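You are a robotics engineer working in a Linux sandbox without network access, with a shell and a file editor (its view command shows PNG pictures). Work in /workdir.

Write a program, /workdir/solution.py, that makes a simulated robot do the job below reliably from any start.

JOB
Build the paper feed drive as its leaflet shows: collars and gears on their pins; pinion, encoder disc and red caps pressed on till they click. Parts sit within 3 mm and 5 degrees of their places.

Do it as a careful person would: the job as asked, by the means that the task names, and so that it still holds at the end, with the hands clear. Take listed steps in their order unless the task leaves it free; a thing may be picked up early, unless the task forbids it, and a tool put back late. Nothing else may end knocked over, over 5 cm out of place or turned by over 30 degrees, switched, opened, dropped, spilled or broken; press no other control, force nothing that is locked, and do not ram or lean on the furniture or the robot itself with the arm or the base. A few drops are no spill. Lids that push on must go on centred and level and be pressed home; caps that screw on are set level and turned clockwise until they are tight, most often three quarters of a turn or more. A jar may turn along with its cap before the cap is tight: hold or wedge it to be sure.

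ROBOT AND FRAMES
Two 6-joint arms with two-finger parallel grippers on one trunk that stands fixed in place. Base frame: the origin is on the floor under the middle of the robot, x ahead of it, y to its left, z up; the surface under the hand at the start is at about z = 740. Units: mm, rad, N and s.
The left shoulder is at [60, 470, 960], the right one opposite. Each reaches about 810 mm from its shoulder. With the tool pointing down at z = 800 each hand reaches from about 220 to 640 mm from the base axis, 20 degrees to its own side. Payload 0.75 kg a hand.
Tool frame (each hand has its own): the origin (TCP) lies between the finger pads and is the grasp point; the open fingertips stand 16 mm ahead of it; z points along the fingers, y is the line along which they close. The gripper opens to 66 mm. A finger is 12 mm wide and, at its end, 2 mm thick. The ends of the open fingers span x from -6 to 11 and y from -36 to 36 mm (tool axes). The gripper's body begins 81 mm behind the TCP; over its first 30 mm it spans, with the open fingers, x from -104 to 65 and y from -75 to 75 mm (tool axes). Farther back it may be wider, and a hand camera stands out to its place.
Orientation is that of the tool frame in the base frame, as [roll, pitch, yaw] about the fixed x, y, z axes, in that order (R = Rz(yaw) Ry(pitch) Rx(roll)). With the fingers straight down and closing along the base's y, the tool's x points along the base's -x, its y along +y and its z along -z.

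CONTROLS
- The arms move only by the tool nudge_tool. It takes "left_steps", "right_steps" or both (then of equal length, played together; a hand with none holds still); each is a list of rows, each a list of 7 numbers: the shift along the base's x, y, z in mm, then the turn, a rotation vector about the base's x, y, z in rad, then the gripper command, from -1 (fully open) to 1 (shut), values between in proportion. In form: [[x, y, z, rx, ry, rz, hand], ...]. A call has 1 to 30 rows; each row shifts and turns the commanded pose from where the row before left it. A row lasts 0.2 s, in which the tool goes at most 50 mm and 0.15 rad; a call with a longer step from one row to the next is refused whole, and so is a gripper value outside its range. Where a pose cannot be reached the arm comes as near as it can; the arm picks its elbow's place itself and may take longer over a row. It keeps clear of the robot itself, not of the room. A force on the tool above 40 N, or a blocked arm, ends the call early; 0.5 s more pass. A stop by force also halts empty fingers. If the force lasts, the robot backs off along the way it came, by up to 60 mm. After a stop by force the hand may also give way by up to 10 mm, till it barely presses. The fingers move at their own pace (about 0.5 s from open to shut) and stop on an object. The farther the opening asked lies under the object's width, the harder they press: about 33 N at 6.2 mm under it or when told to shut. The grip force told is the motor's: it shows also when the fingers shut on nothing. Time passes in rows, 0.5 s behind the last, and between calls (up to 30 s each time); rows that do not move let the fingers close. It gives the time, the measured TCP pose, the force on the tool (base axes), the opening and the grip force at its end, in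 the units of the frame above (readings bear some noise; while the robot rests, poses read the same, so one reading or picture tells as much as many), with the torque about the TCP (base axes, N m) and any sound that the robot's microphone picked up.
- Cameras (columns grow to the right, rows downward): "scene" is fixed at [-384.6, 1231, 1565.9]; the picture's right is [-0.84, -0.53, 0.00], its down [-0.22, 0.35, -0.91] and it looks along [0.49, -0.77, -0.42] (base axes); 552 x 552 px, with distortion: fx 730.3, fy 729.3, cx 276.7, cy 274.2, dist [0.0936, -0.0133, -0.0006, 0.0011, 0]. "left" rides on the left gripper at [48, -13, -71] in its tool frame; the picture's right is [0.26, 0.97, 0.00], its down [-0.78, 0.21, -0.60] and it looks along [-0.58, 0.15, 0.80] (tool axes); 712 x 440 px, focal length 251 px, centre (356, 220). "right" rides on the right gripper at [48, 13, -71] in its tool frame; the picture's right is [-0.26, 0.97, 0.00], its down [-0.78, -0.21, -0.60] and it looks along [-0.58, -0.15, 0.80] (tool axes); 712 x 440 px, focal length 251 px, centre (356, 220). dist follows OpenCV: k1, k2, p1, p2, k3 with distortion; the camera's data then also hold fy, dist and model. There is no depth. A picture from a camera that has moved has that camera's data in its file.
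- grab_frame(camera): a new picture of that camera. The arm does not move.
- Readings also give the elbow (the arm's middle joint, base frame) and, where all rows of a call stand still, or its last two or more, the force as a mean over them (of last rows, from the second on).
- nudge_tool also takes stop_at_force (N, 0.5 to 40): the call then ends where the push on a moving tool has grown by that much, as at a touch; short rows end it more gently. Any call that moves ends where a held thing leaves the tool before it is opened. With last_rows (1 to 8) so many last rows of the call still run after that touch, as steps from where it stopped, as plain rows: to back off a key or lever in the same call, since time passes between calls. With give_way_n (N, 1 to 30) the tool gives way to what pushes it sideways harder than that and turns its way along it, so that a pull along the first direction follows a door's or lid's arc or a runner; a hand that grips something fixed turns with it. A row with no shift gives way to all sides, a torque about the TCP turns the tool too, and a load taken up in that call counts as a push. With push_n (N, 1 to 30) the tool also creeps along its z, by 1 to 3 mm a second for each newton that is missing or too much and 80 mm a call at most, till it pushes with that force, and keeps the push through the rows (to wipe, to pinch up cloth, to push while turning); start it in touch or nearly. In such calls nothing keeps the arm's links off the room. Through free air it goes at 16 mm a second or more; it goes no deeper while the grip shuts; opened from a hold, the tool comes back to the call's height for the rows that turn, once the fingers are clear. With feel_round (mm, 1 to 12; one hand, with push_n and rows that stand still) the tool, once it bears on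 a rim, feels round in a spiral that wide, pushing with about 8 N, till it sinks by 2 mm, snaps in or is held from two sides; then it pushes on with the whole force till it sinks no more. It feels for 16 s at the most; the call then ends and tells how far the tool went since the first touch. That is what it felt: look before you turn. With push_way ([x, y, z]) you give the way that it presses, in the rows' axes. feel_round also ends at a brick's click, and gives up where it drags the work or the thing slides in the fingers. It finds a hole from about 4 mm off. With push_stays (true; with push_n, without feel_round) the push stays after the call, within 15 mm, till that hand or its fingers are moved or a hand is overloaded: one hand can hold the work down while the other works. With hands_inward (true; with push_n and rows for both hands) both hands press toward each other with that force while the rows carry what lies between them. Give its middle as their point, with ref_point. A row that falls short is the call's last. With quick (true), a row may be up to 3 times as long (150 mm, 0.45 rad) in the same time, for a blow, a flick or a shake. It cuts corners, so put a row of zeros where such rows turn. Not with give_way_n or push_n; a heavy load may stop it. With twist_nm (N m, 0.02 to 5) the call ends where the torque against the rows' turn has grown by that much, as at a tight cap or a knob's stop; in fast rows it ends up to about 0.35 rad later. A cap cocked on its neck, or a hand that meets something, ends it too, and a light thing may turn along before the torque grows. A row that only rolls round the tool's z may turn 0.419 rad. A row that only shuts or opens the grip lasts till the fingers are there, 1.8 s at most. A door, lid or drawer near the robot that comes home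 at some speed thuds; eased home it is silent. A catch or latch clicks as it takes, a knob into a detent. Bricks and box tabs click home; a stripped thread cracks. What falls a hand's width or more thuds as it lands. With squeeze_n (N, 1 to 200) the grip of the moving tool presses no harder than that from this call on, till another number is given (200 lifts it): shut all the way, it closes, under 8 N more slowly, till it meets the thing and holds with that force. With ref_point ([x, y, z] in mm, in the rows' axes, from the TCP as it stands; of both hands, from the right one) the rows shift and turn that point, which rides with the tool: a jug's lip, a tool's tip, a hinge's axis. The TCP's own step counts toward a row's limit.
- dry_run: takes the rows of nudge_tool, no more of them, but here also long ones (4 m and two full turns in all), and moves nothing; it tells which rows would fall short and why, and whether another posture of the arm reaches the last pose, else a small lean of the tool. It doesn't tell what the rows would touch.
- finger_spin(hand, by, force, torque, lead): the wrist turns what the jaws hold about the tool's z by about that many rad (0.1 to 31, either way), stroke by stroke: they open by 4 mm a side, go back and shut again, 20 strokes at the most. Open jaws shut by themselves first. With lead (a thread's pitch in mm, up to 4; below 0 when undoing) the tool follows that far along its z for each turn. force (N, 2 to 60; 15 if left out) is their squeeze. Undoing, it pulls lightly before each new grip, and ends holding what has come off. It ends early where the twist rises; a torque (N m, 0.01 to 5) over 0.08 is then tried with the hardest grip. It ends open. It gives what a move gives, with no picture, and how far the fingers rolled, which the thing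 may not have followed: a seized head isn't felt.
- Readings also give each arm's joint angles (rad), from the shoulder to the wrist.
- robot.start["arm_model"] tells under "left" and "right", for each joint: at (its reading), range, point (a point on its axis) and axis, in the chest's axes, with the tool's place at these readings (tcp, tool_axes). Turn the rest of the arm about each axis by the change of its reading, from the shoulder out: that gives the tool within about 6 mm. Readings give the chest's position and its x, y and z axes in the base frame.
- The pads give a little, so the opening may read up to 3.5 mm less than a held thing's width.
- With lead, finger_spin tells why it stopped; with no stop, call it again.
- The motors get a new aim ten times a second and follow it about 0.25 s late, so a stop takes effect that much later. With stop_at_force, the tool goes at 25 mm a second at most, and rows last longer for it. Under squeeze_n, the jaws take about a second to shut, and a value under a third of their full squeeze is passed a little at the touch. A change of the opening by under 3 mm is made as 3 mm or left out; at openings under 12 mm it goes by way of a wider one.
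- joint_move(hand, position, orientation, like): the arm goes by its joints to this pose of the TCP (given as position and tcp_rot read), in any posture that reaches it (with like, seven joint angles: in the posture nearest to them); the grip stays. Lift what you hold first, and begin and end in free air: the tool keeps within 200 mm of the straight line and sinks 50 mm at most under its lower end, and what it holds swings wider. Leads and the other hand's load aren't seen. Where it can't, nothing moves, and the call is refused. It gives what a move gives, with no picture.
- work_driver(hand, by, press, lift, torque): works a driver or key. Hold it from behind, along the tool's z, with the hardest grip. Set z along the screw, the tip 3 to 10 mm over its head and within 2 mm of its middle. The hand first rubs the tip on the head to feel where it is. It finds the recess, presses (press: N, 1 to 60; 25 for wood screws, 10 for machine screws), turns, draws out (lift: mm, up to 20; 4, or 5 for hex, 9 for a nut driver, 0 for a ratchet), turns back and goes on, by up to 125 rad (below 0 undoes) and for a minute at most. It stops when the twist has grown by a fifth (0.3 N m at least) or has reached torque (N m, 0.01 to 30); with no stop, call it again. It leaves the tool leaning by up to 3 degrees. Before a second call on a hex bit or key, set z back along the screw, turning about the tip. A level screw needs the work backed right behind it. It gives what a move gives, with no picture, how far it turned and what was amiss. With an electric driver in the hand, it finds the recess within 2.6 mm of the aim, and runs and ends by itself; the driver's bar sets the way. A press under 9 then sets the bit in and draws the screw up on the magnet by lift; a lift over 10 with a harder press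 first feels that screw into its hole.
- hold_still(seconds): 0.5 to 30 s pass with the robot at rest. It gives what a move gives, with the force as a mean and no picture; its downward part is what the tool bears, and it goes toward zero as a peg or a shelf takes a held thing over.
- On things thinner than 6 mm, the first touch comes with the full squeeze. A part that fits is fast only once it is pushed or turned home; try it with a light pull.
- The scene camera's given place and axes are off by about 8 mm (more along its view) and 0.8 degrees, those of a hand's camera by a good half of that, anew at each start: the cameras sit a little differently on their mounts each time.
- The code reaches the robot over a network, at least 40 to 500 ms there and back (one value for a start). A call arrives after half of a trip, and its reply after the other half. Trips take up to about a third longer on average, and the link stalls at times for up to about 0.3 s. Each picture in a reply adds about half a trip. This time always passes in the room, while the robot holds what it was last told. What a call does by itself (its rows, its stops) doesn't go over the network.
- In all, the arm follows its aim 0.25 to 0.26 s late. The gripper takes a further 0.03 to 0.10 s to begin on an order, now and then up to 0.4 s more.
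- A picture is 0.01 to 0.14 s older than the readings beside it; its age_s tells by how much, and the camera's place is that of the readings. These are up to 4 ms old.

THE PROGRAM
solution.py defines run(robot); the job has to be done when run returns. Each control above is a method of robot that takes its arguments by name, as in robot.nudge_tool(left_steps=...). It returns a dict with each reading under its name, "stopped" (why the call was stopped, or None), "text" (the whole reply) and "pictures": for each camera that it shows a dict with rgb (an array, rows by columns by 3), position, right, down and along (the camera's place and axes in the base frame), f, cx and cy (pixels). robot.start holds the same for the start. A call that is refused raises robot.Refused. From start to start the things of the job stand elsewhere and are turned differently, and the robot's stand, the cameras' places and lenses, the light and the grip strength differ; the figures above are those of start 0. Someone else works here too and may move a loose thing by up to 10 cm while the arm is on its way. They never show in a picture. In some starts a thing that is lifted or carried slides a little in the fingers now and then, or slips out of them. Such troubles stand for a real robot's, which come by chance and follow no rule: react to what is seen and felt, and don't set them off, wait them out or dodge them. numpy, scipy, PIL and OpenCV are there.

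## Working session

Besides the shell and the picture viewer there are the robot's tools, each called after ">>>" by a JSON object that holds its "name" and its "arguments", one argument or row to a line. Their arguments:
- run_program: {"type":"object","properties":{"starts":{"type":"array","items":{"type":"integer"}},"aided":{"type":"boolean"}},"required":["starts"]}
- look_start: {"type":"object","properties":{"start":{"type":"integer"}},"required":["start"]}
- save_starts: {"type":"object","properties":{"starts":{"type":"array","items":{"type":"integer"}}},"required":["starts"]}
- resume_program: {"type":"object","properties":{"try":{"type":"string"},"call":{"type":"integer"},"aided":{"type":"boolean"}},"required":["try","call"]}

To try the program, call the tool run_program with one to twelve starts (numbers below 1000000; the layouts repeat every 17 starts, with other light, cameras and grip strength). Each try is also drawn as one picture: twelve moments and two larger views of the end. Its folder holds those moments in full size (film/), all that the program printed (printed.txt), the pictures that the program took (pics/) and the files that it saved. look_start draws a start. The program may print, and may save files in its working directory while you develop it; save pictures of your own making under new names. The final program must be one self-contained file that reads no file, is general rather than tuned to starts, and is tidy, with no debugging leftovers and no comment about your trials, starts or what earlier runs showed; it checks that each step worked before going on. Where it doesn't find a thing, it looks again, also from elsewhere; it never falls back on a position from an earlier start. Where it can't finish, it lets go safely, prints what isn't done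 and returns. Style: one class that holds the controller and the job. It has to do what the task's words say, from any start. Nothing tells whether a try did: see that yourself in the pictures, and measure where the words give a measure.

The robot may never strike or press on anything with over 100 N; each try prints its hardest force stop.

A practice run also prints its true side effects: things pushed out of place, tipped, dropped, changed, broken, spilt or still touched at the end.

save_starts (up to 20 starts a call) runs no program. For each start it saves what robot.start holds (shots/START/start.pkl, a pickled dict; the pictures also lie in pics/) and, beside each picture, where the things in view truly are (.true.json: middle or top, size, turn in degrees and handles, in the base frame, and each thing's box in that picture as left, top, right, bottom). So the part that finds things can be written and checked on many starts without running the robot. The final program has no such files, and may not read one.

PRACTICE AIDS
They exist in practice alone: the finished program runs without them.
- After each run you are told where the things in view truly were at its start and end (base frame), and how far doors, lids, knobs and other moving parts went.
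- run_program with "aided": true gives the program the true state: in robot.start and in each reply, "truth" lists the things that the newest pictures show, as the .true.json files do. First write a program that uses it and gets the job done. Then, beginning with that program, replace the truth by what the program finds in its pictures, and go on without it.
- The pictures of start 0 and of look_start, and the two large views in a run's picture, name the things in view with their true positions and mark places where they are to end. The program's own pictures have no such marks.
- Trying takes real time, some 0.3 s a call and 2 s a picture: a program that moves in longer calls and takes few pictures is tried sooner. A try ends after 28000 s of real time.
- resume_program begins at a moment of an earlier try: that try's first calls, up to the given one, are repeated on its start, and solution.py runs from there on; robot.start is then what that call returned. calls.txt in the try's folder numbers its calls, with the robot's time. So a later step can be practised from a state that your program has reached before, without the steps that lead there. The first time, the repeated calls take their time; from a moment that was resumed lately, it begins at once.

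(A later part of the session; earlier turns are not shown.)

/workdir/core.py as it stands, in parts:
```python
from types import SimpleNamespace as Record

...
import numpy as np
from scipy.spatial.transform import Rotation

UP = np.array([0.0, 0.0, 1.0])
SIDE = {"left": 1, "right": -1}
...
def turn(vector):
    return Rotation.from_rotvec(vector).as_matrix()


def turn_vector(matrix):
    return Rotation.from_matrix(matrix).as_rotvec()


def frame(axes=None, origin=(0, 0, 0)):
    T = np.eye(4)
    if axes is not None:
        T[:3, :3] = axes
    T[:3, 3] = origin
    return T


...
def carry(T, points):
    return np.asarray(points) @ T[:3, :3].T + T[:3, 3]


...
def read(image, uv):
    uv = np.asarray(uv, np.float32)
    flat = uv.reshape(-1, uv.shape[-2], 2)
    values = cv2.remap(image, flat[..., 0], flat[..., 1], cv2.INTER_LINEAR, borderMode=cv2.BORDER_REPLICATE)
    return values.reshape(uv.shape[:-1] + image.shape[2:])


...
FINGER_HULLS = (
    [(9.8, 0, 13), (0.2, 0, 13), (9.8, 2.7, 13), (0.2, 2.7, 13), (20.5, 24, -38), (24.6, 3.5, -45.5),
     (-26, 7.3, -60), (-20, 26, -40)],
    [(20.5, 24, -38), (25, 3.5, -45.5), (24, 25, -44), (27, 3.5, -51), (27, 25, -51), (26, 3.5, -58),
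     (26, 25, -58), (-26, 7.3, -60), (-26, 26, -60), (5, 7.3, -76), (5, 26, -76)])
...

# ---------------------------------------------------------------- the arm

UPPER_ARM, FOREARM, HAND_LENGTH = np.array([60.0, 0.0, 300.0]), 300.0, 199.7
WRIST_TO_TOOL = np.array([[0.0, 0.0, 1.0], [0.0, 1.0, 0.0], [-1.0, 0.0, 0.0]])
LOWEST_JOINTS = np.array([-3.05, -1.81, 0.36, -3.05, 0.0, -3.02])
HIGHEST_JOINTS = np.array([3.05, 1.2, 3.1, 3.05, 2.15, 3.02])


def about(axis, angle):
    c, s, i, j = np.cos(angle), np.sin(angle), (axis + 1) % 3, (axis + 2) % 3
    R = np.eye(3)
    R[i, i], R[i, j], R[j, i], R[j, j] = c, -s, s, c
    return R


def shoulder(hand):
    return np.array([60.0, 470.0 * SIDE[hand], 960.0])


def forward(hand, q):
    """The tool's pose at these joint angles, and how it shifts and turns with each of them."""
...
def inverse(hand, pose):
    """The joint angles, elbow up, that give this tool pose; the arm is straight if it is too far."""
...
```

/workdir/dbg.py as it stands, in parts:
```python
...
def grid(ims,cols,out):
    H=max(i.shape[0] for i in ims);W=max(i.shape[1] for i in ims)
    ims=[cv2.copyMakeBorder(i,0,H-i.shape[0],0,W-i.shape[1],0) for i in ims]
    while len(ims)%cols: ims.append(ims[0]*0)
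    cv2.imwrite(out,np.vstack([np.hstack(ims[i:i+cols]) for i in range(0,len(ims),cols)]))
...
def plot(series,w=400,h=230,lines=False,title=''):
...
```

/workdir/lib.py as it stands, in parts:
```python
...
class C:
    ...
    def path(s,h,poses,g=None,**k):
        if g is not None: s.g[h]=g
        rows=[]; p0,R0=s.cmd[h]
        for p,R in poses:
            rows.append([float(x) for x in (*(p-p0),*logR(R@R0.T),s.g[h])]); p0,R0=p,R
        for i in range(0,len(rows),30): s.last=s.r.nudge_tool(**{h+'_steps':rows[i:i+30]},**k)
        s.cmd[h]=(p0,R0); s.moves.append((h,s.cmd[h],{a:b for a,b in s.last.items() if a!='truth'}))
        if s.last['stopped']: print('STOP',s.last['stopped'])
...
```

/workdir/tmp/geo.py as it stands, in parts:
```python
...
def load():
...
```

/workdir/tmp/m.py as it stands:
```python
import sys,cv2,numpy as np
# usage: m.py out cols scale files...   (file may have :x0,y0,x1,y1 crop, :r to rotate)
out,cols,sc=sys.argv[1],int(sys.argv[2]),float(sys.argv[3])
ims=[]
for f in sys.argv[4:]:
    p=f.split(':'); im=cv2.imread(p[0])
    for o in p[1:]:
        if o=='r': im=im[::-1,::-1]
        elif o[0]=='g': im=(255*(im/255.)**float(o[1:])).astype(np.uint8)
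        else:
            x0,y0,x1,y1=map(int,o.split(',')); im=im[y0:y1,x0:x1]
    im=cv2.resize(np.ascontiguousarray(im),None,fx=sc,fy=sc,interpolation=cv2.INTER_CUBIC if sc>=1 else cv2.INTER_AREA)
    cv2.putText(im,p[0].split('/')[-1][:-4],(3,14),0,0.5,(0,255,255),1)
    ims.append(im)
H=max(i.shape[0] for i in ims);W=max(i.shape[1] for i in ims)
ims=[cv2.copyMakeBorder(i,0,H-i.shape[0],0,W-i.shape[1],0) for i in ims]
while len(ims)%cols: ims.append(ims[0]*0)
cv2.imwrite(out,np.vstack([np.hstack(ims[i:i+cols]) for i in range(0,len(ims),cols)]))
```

```bash
cd /workdir && cat > tmp/droop.py <<'E'
import sys; sys.path.insert(0,'/workdir')
from dbg import *
K=np.array([43,265,227,78,37,10.4])
def gravity(hand,q):
    side,root=SIDE[hand],shoulder(hand)
    waist=about(2,-side*q[0]); U=waist@about(1,q[1]); elbow=root+U@UPPER_ARM
    F=waist@about(1,q[1]+q[2]-np.pi/2); wrist=elbow+300*F[:,0]
    T,J=forward(hand,q); axes=J[3:].T; at=np.array([root,root,elbow,wrist,wrist,wrist])
    bodies=[(0.79,root+U@[20,0,226],2),(0.32,elbow+106*F[:,0],3),(0.41,elbow+251*F[:,0],4),(0.115,carry(T,[0,0,-153]),5),(0.42,carry(T,[-31,0,-105]),6),(0.17,carry(T,[3,0,-60]),6)]
    tau=np.zeros(6)
    for m,p,n in bodies: tau[:n]+=(np.cross(axes,p-at)[:n,2])*m*9.81/1000
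    return tau   # torque the motor must give
if __name__=='__main__':
  ims=[]
  for j in range(6):
    for hand in SIDE:
        S=[]
        for st in (3,9,12):
            L=[l for l in pickle.load(open(f'runs/014_start{st}/log.pkl','rb')) if l[0]==hand]
            X=[];Y=[];W=[]
            for p,l in zip(L,L[1:]):
                if len(l[2])==1: continue
                d=l[2][-1][j]-p[2][-1][j]
                if abs(d)<0.06: continue
                X.append(gravity(hand,l[3])[j]/K[j]*1000); Y.append((l[2][-1]-l[3])[j]*1000); W.append(np.sign(d))
            X,Y,W=map(np.array,(X,Y,W)); A=np.c_[X,W,np.ones(len(X)),W*np.abs(X)]
            c=np.linalg.lstsq(A[:,:3],Y,rcond=None)[0]; c2=np.linalg.lstsq(A,Y,rcond=None)[0]
            print(j,hand,st,len(X),c,round((Y-A[:,:3]@c).std(),2),c2,round((Y-A@c2).std(),2)); S.append((X+np.random.randn(len(X))*.01,Y))
        ims.append(plot(S,title=f'{j} {hand}'))
  grid(ims,4,'tmp/a.png')
E
python3 tmp/droop.py
```

```text
0 left 3 27 [0.   2.86 0.22] 2.31 [0.   2.86 0.22 0.  ] 2.31
0 left 9 31 [ 0.    3.13 -2.47] 2.08 [ 0.    3.13 -2.47  0.  ] 2.08
0 left 12 28 [ 0.    3.74 -1.31] 2.79 [ 0.    3.74 -1.31  0.  ] 2.79
0 right 3 22 [0.   2.7  0.25] 2.55 [0.   2.7  0.25 0.  ] 2.55
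0 right 9 28 [0.   2.06 0.7 ] 1.54 [0.   2.06 0.7  0.  ] 1.54
0 right 12 32 [ 0.    2.41 -1.68] 2.13 [ 0.    2.41 -1.68  0.  ] 2.13
1 left 3 30 [ 0.97 11.32 10.66] 3.01 [ 1.26  1.79 15.5   0.5 ] 2.75
1 left 9 26 [ 1.52 13.88 22.89] 2.79 [ 1.48  8.03 21.51  0.27] 2.63
1 left 12 30 [ 1.07 11.56 13.8 ] 3.02 [ 1.22  5.4  15.92  0.32] 2.91
1 right 3 27 [ 1.09 10.47 16.03] 3.46 [ 1.09  7.21 15.75  0.16] 3.41
1 right 9 31 [ 1.1  10.78 21.66] 2.98 [ 1.24  4.06 23.39  0.36] 2.75
1 right 12 30 [ 1.75 13.01 30.  ] 3.71 [ 2.02  4.75 34.22  0.45] 3.56
2 left 3 31 [ -2.     7.18 -15.19] 4.32 [ -2.     6.14 -15.13   0.08] 4.32
2 left 9 29 [ -2.32   8.26 -17.49] 3.52 [-1.72 29.45 -9.9  -1.62] 3.31
2 left 12 31 [-1.66  6.17 -5.47] 3.75 [-1.66  6.42 -5.52 -0.02] 3.75
2 right 3 32 [ -4.05   7.3  -43.91] 4.35 [ -4.46  26.9  -50.08  -1.49] 4.27
2 right 9 32 [ -1.16   8.   -13.12] 3.57 [ -1.19   4.17 -13.37   0.3 ] 3.56
2 right 12 31 [ -3.82  10.08 -39.61] 4.8 [ -4.32  43.23 -47.98  -2.55] 4.48
3 left 3 28 [11.94  1.93 -1.41] 5.44 [12.45  2.26 -1.4  -0.73] 5.44
3 left 9 27 [13.63  4.35  1.32] 6.16 [13.36  3.81  1.24  0.6 ] 6.15
3 left 12 28 [12.38  4.19 -2.13] 6.01 [11.3   3.3  -2.3   1.61] 5.96
3 right 3 31 [11.36  4.22 -4.34] 5.95 [11.78  4.75 -4.49 -0.94] 5.94
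3 right 9 33 [11.64  4.73 -2.84] 7.22 [11.62  3.34 -2.33  1.57] 7.16
3 right 12 29 [10.02  4.99 -5.01] 10.27 [11.88  7.95 -5.38 -4.17] 10.01
4 left 3 28 [  1.76   1.57 -24.11] 5.15 [  3.09   2.95 -24.44  -1.89] 4.99
4 left 9 27 [  0.67   3.62 -27.22] 3.69 [  0.84   3.99 -27.28  -0.41] 3.68
4 left 12 29 [  0.75   2.96 -34.63] 4.61 [  0.62   2.78 -34.61   0.22] 4.61
4 right 3 29 [  1.62   2.   -29.23] 4.85 [  1.79   2.53 -29.32  -0.48] 4.84
4 right 9 31 [  0.11   3.92 -22.95] 3.5 [ -0.46   2.89 -22.97   1.01] 3.37
4 right 12 30 [  0.05   2.38 -26.91] 4.56 [  0.06   2.32 -26.91   0.05] 4.56
5 left 3 36 [-37.31   8.41  10.52] 9.55 [-37.55   9.01  10.59  -3.17] 9.54
5 left 9 34 [-3.95  8.51 15.23] 11.55 [ -0.2   11.36  16.49 -11.75] 11.51
5 left 12 33 [-35.51  11.41   8.37] 11.68 [-43.85   7.36   6.2   17.26] 11.61
5 right 3 32 [-45.5    8.57   7.4 ] 10.26 [-81.49  18.55   1.59 -52.74] 9.91
5 right 9 36 [-12.08   9.07  17.64] 11.23 [-14.57   6.51  16.87  12.42] 11.19
5 right 12 33 [-52.03   7.81   5.75] 13.79 [-75.86  17.77   2.28 -51.17] 13.43
```

View /workdir/tmp/a.png

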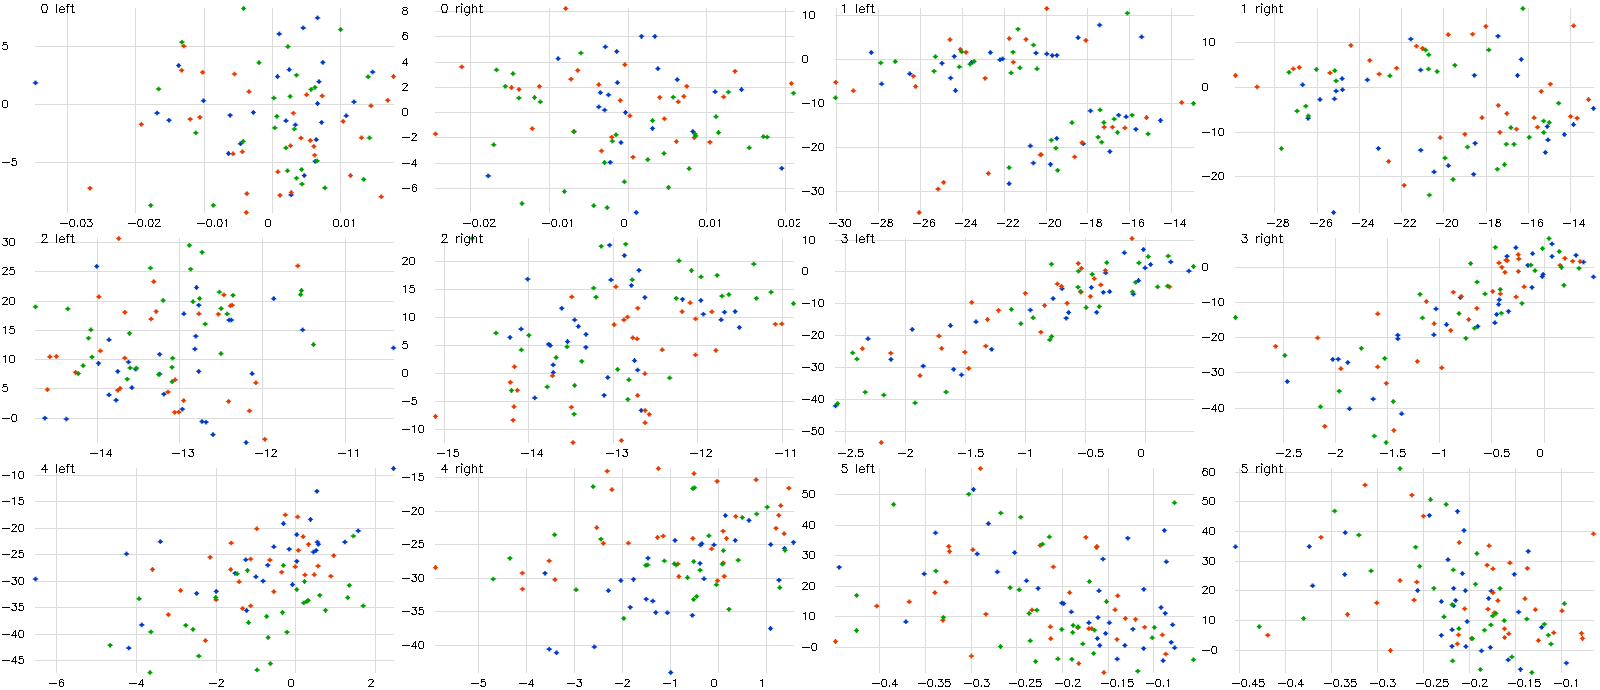

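```bash
cd /workdir && cat > tmp/droop2.py <<'E'
import sys; sys.path.insert(0,'/workdir'); sys.path.insert(0,'/workdir/tmp')
from droop import *
import json
from scipy.optimize import least_squares
for st in (3,9,12):
  d=pickle.load(open(f'shots/{st}/start.pkl','rb'))
  for hand in SIDE:
    L=[l for l in pickle.load(open(f'runs/014_start{st}/log.pkl','rb')) if l[0]==hand]
    D=[(p,l) for p,l in zip(L,L[1:]) if len(l[2])>1]
    A=[];Y=[];W=[]
    for p,l in D:
        q=l[3]; T,J=forward(hand,q); Ji=np.linalg.inv(J); dq=l[2][-1]-p[2][-1]; g=gravity(hand,q)/K
        a=np.c_[-Ji[:,:3]/1000,-Ji[:,3:]@T[:3,:3]/1000,np.diag(np.sign(dq))/1000,g*[0,1,0,0,0,0],g*[0,0,1,0,0,0],g*[0,0,0,1,1,1]]
        C=Ji@np.diag(np.array([.65,.65,.65,.0025,.0025,.0025])**2)@Ji.T+np.diag((0.001+0.03*(np.abs(dq)<0.06))**2)
        Wt=np.linalg.inv(np.linalg.cholesky(C)); A.append(Wt@a); Y.append(Wt@(l[2][-1]-q)); W.append((a,l[2][-1]-q,np.abs(dq)>0.06))
    A=np.vstack(A);Y=np.concatenate(Y); c=np.linalg.lstsq(A,Y,rcond=None)[0]
    res=np.array([np.where(ok,y-a@c,np.nan) for a,y,ok in W])*1000
    R0=Rotation.from_euler('xyz',d[hand+'_tcp_rot']).as_matrix()
    print(st,hand,'pos',c[:3],'rot',c[3:6],'slack',c[6:12],'g',c[12:],'chi',(Y-A@c).std().round(2),'res',np.nanstd(res,0))
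    print('      read rot off',turn_vector(np.diag([-1.,1,-1]).T@R0)*1000, 'sag at start',forward(hand,inverse(hand,frame(R0,d[hand+'_position'])))[1]@(gravity(hand,inverse(hand,frame(R0,d[hand+'_position'])))/K)*[1,1,1,1000,1000,1000])
E
python3 tmp/droop2.py
```

```text
3 left pos [ 1533.8  -1211.62  4838.48] rot [ 3.09 -7.01  4.5 ] slack [ 1.97 11.84  6.99  2.24  1.98  3.2 ] g [0.46 0.77 0.47] chi 0.89 res [1.74 3.27 4.78 4.39 4.98 5.1 ]
      read rot off [-10.61   9.98   3.65] sag at start [  2.06  -1.51  12.56 -23.95 -29.19   0.04]
3 right pos [-184.02  153.08 6008.44] rot [-4.65 -8.16 -5.23] slack [ 2.61 11.    5.92  2.52  3.1   3.79] g [0.58 0.57 1.29] chi 0.86 res [2.15 2.89 4.41 3.35 3.95 5.21]
      read rot off [11.61  6.98 -3.63] sag at start [  1.07   0.93  13.15  28.84 -24.99  -0.16]
9 left pos [  190.4  -1533.87  6343.93] rot [ 3.39 -5.87  4.36] slack [ 2.75 12.73  7.71  2.28  3.02  3.26] g [0.71 0.42 0.27] chi 0.74 res [1.85 2.17 3.07 4.65 2.79 5.09]
      read rot off [-12.61   8.98   3.65] sag at start [  2.34  -2.53  13.69 -29.6  -25.25  -0.05]
9 right pos [-169.51 -647.68 6854.34] rot [-2.2  -2.34 -4.52] slack [ 1.88 11.4   6.75  2.22  3.01  1.86] g [0.66 0.57 0.25] chi 0.77 res [1.54 2.38 3.43 4.27 3.46 5.31]
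      read rot off [13.61  8.98 -3.65] sag at start [  0.4    0.16  13.58  32.51 -20.17  -0.31]
12 left pos [ 284.11 -899.7  7081.49] rot [ 6.47 -8.38  2.67] slack [ 3.2  11.84  6.5   3.34  3.33  3.32] g [0.64 0.43 0.12] chi 0.85 res [2.52 2.89 4.01 3.5  3.82 4.32]
      read rot off [-8.61 10.98  3.64] sag at start [  2.53  -2.04  14.19 -26.28 -30.22  -0.03]
12 right pos [ 309.13  962.37 7258.81] rot [-2.28 -3.5  -3.07] slack [ 2.22 11.86  7.26  3.15  3.16  3.27] g [ 0.74  0.52 -0.05] chi 0.87 res [2.12 3.15 4.76 3.27 4.   5.11]
      read rot off [13.61  9.98 -3.66] sag at start [  1.94   2.1   14.81  31.12 -25.73  -0.05]
```

```bash
cd /workdir
cat > tmp/droop3.py <<'E'
import sys; sys.path.insert(0,'/workdir'); sys.path.insert(0,'/workdir/tmp')
from droop import *
rows=[];ys=[];n=0
for st in (3,9,12):
  d=pickle.load(open(f'shots/{st}/start.pkl','rb'))
  for hand in SIDE:
    L=[l for l in pickle.load(open(f'runs/014_start{st}/log.pkl','rb')) if l[0]==hand]
    for p,l in [(p,l) for p,l in zip(L,L[1:]) if len(l[2])>1]:
        q=l[3]; T,J=forward(hand,q); Ji=np.linalg.inv(J); dq=l[2][-1]-p[2][-1]; g=gravity(hand,q)/K
        o=np.zeros((6,36)); o[:,6*n:6*n+6]=np.c_[-Ji[:,:3],-Ji[:,3:]@T[:3,:3]/1000]
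        a=np.c_[o,np.diag(np.sign(dq))/1000,np.diag(g)[:,1:5],np.diag(np.sign(dq)*np.abs(g))[:,1:5],np.diag(np.clip(dq,-.5,.5))/1000]
        C=Ji@np.diag(np.array([.55,.55,.55,.0022,.0022,.0022])**2)@Ji.T+np.diag((0.001+0.03*(np.abs(dq)<0.06))**2)
        Wt=np.linalg.inv(np.linalg.cholesky(C)); rows.append(Wt@a); ys.append(Wt@(l[2][-1]-q))
    n+=1
A=np.vstack(rows);Y=np.concatenate(ys); c=np.linalg.lstsq(A,Y,rcond=None)[0]; sd=np.sqrt(np.diag(np.linalg.inv(A.T@A)))
print(c[:36].reshape(6,6)); 
for nm,s in (('slack',slice(36,42)),('g',slice(42,46)),('gs',slice(46,50)),('dq',slice(50,56))): print(nm,c[s],sd[s])
print((Y-A@c).std())
for st in (3,9,12):
  d=pickle.load(open(f'shots/{st}/start.pkl','rb'))
  for hand in SIDE:
    R0=Rotation.from_euler('xyz',d[hand+'_tcp_rot']).as_matrix(); q=inverse(hand,frame(R0,d[hand+'_position'])); o=c[:36].reshape(6,6)[6-n]; n-=1
    print((inverse(hand,frame(np.diag([-1.,1,-1])@turn(o[3:]/1000),d[hand+'_position']+o[:3]))-q)*1000,gravity(hand,q)/K*1000)
# creep
for j in range(6):
    X=[];Y=[]
    for st in (3,9,12):
        for hand in SIDE:
            L=[l for l in pickle.load(open(f'runs/014_start{st}/log.pkl','rb')) if l[0]==hand]
            for a,b,h in zip(L,L[1:],L[2:]):
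                if len(h[2])==1 and abs(b[2][-1][j]-a[2][-1][j])>.06: Y.append((h[3]-b[3])[j]*np.sign(b[2][-1][j]-a[2][-1][j])*1000)
    print(j,np.mean(Y).round(2),np.std(Y).round(2))
E
python3 tmp/droop3.py
```

```text
[[ 0.92 -0.81  6.06  2.31 -5.72  4.09]
 [-0.29  0.01  6.69 -4.32 -7.69 -4.38]
 [ 0.66 -1.72  6.69  2.87 -4.71  4.3 ]
 [-0.22 -0.72  6.93 -2.22 -2.1  -4.98]
 [ 0.81 -1.17  7.89  5.19 -6.47  2.29]
 [ 0.41  0.96  6.82 -2.85 -3.62 -4.06]]
slack [2.33 4.33 7.84 1.5  2.83 1.42] [0.25 0.91 2.63 0.42 0.47 0.58]
g [0.73 0.56 0.84 0.19] [0.03 0.06 0.34 0.16]
gs [ 0.35 -0.1   0.   -0.09] [0.04 0.2  0.34 0.19]
dq [0.43 1.52 1.41 3.9  1.73 4.85] [0.94 1.17 1.1  1.42 1.68 1.46]
0.9206252289329558
[  0.27 -10.99  -5.63  -0.49  -3.71  -0.15] [  0.   -20.12 -15.38  -1.04  -2.25   0.12]
[  1.22 -15.16  -1.56  -1.33  -4.89   0.42] [  0.   -20.93 -15.35  -1.23  -1.85   0.14]
[  1.78 -11.38  -6.36  -0.99  -2.9    1.26] [  0.   -21.93 -15.16  -1.22  -1.8    0.15]
[  0.41 -14.04  -3.51  -1.72  -1.68  -1.13] [  0.   -21.69 -15.18  -1.35  -1.36   0.16]
[  1.47 -13.66  -6.76  -1.59  -1.78   3.  ] [  0.   -22.54 -15.29  -1.04  -2.2    0.1 ]
[  0.87 -13.57  -2.81  -0.61  -4.97   0.52] [  0.   -23.35 -15.27  -1.24  -1.74   0.16]
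0 0.13 0.52
1 0.7 0.55
2 1.33 0.8
3 0.37 1.57
4 0.57 1.22
5 0.39 1.97
```

```bash
cd /workdir && python3 - <<'E'
import pickle,numpy as np,json,glob
from core import *
np.set_printoptions(precision=0,suppress=True,linewidth=170)
d=pickle.load(open('shots/0/start.pkl','rb'))
print([j['range'] for j in d['arm_model']['left']['joints']] if 'joints' in d['arm_model']['left'] else d['arm_model']['left'])
org={0:(0,0),1:(0,50),2:(50,50),3:(50,100),4:(50,0),5:(-50,0),6:(-50,50),7:(-100,100),8:(0,50),9:(50,100),10:(-50,50),11:(50,0),12:(50,100),13:(-100,50),14:(50,100),15:(-100,50),16:(-100,150)}
truth={}
for s in range(17):
    o=np.array([525+org[s][0],-20+org[s][1],746.]); things={}
    for f in glob.glob(f'shots/{s}/pics/*.true.json'):
        for t in json.load(open(f))['things']: things[(t['name'],*t['centre'])]=t
    truth[s]=(o,list(things.values()))
    P=np.array([t['centre'] for t in things.values()]); names=[t['name'] for t in things.values()]
    D=np.array([np.hypot(*(P[:,:2]-shoulder(h)[:2]).T) for h in SIDE]); near=D.min(0)
    r=np.array([t['size'][0]/2 for t in things.values()]); gap=np.linalg.norm(P[:,None,:2]-P[None,:,:2],axis=2)-r-r[:,None]+np.eye(len(r))*999
    off=[(n.split()[0]+n.split()[1][:3],(p-o)[:2].astype(int).tolist()) for n,p,t in zip(names,P,things.values()) if t['foot_top_z'][0]<745 or t['tilt']]
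    print(s,len(P),o[:2],'reach',near.min().round(),near.max().round(),'gap',gap.min().round(),'xmin',P[:,0].min(),off)
pickle.dump(truth,open('tmp/truth.pkl','wb'))
E
```

```text
{'at': [0.93672, 0.42848, 0.0, 1.20567, -0.0007, 1.52559, 0.93096], 'range': [[-3.05433, 3.05433], [-1.81514, 1.22173], [0.0, 0.0], [0.03491, 3.10669], [-3.05433, 3.05433], [-1.8326, 2.19911], [-3.05433, 3.05433]], 'point': [[60.0, 470.0, -48.0], [60.0, 470.0, 0.0], [60.0, 470.0, 0.0], [165.9, 325.9, 248.1], [284.2, 165.1, 235.5], [343.3, 84.7, 229.2], [342.2, 86.3, 124.4]], 'axis': [[0.0, 0.0, -1.0], [0.8056, 0.5924, 0.0], [0.0, 0.0, 0.0], [0.8056, 0.5924, 0.0], [-0.5912, 0.804, 0.0633], [0.8056, 0.5924, 0.0006], [0.0102, -0.015, 0.9998]], 'slides': [False, False, False, False, False, False, False], 'tcp': [341.3, 87.7, 29.5], 'tool_axes': [[-0.9999, 0.0049, 0.0095], [0.0051, 0.9999, 0.0149], [-0.0094, 0.015, -0.9998]]}
0 16 [525. -20.] reach 400.0 580.0 gap 24.0 xmin 391.0 [('tallcol', [40, 310])]
1 16 [525.  30.] reach 363.0 577.0 gap 23.0 xmin 376.0 [('tallcol', [-91, 315])]
2 16 [575.  30.] reach 428.0 605.0 gap 20.0 xmin 420.0 []
3 16 [575.  80.] reach 385.0 658.0 gap 22.0 xmin 421.0 []
4 16 [575. -20.] reach 445.0 623.0 gap 18.0 xmin 421.0 []
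5 16 [475. -20.] reach 350.0 538.0 gap 23.0 xmin 324.0 [('shortcol', [26, 314]), ('retainingcap', [-36, 307])]
6 16 [475.  30.] reach 328.0 552.0 gap 22.0 xmin 319.0 [('shortcol', [95, 309])]
7 16 [425.  80.] reach 243.0 523.0 gap 24.0 xmin 273.0 [('tallcol', [55, 313]), ('tallcol', [-67, 313])]
8 16 [525.  30.] reach 365.0 600.0 gap 25.0 xmin 372.0 [('retainingcap', [96, 227])]
9 16 [575.  80.] reach 391.0 658.0 gap 16.0 xmin 430.0 [('shortcol', [-133, 307]), ('shortcol', [93, 263])]
10 16 [475.  30.] reach 307.0 550.0 gap 31.0 xmin 322.0 [('tallcol', [94, 269])]
11 16 [575. -20.] reach 413.0 628.0 gap 15.0 xmin 420.0 [('tallcol', [-107, 364])]
12 16 [575.  80.] reach 391.0 658.0 gap 19.0 xmin 419.0 [('tallcol', [-73, 311]), ('retainingcap', [25, 315])]
13 16 [425.  30.] reach 256.0 504.0 gap 22.0 xmin 279.0 [('tallcol', [92, 227]), ('retainingcap', [-146, 307])]
14 16 [575.  80.] reach 407.0 650.0 gap 22.0 xmin 429.0 [('motorpin', [71, 317])]
15 16 [425.  30.] reach 304.0 522.0 gap 17.0 xmin 277.0 []
16 16 [425. 130.] reach 236.0 515.0 gap 28.0 xmin 269.0 [('tallcol', [-64, 312])]
```

```bash
cd /workdir && mkdir -p old && cp main.py exp.py core.py old/ && python3 - <<'E'
s=open('core.py').read()
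s=s.replace('''from scipy.spatial.transform import Rotation
''','''from scipy.spatial import ConvexHull
from scipy.spatial.transform import Rotation
''')
i=s.index('# ---------------------------------------------------------------- the arm')
s=s[:i]+'''def box(xs, ys, zs):
    return np.array([(x, y, z) for x in xs for y in ys for z in zs], float)


@lru_cache(maxsize=64)
def hand_solids(opening):
    """The fingers, the gripper's body and its bracket as convex hulls in the tool frame."""
    finger = np.vstack(FINGER_HULLS) + [0, opening / 2, 0]
    return [ConvexHull(corners) for corners in (finger, finger * [1, -1, 1], box((-32, 65), (-70, 70), (-130, -78)),
                                                box((-106, -32), (-26, 26), (-128, -93)))]


'''+s[i:]
s=s.replace("from types import","from functools import lru_cache\nfrom types import")
s=s.replace('''LOWEST_JOINTS = np.array([-3.05, -1.81, 0.36, -3.05, 0.0, -3.02])
HIGHEST_JOINTS = np.array([3.05, 1.2, 3.1, 3.05, 2.15, 3.02])
''','''LOWEST_JOINTS = np.array([-2.0, -1.5, 0.45, -2.0, 0.2, -3.0])
HIGHEST_JOINTS = np.array([2.0, 1.19, 2.75, 2.0, 2.1, 3.0])
EASY_MARGINS = np.array([0.3, 0.12, 0.35, 0.6, 0.35, 0.1])
STIFFNESS = np.array([43.0, 265.0, 227.0, 78.0, 37.0, 10.4]) * 1000
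SLACK = np.array([2.4, 4.8, 6.8, 2.4, 3.1, 2.8]) / 1000
CREEP = np.array([1.0, 1.5, 2.0, 2.5, 3.0, 3.0]) / 1000
JITTER = np.array([0.6, 0.6, 0.6, 0.0023, 0.0023, 0.0023])
''')
s+='''

def sag_and_slack(hand, q):
    """How far each joint's aim has to lie off for the arm's weight, and how far for its friction."""
    pose, slope = forward(hand, q)
    weight = 0.65 * (slope[2] + np.cross(slope[3:].T, pose[:3, :3] @ [-19, 0, -98])[:, 2])
    weight[1] -= 1.34 * (about(1, q[1]) @ UPPER_ARM)[0]
    weight[1:3] -= 0.51 * FOREARM * np.sin(q[1] + q[2])
    sag = 9.81 * weight / STIFFNESS
    return sag * [0, 0.7, 0.45, 0.8, 0.5, 0], SLACK + np.abs(sag) * [0, 0.35, 0, 0, 0, 0]


def strain(q):
    """Zero for a comfortable posture, one at the limit of a joint, and rising beyond."""
    room = np.minimum(q - LOWEST_JOINTS, HIGHEST_JOINTS - q)
    return float((np.maximum(1 - room / EASY_MARGINS, 0) ** 2).max())
'''
open('core.py','w').write(s)
E
python3 - <<'E'
import sys; sys.path.insert(0,'/workdir/tmp'); sys.path.insert(0,'/workdir')
from droop import *
for q in ([.9,.4,1.2,0,1.5,.9],[.9,1.1,.7,.3,.9,-2.7],[.3,-.2,2.2,.5,.6,-2]):
    q=np.array(q); print(gravity('left',q)/K*1000,[a*1000 for a in sag_and_slack('left',q)])
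E
python3 tmp/m.py tmp/a.png 2 1.3 runs/013_start0/pics/11[0-9]_left.png:g0.7 $(ls runs/013_start0/pics/1*_left.png | head -4 | sed 's/$/:g0.7/') 2>/dev/null || python3 tmp/m.py tmp/a.png 2 1.3 $(ls runs/013_start0/pics/1*_left.png | head -4 | sed 's/$/:g0.7/')
```

```text
[  0.   -25.54 -15.51  -1.23  -2.82  -0.38] [array([  0.  , -18.16,  -6.97,  -0.97,  -1.38,  -0.  ]), array([ 2.4 , 13.88,  6.8 ,  2.4 ,  3.1 ,  2.8 ])]
[  0.   -35.11 -15.53   2.83  -4.7    5.09] [array([  0.  , -24.47,  -6.96,   2.19,  -2.22,   0.  ]), array([ 2.4 , 17.03,  6.8 ,  2.4 ,  3.1 ,  2.8 ])]
[  0.   -12.26 -15.22   3.51  -6.64   6.69] [array([ 0.  , -9.04, -6.82,  2.72, -3.17,  0.  ]), array([2.4 , 9.32, 6.8 , 2.4 , 3.1 , 2.8 ])]
```

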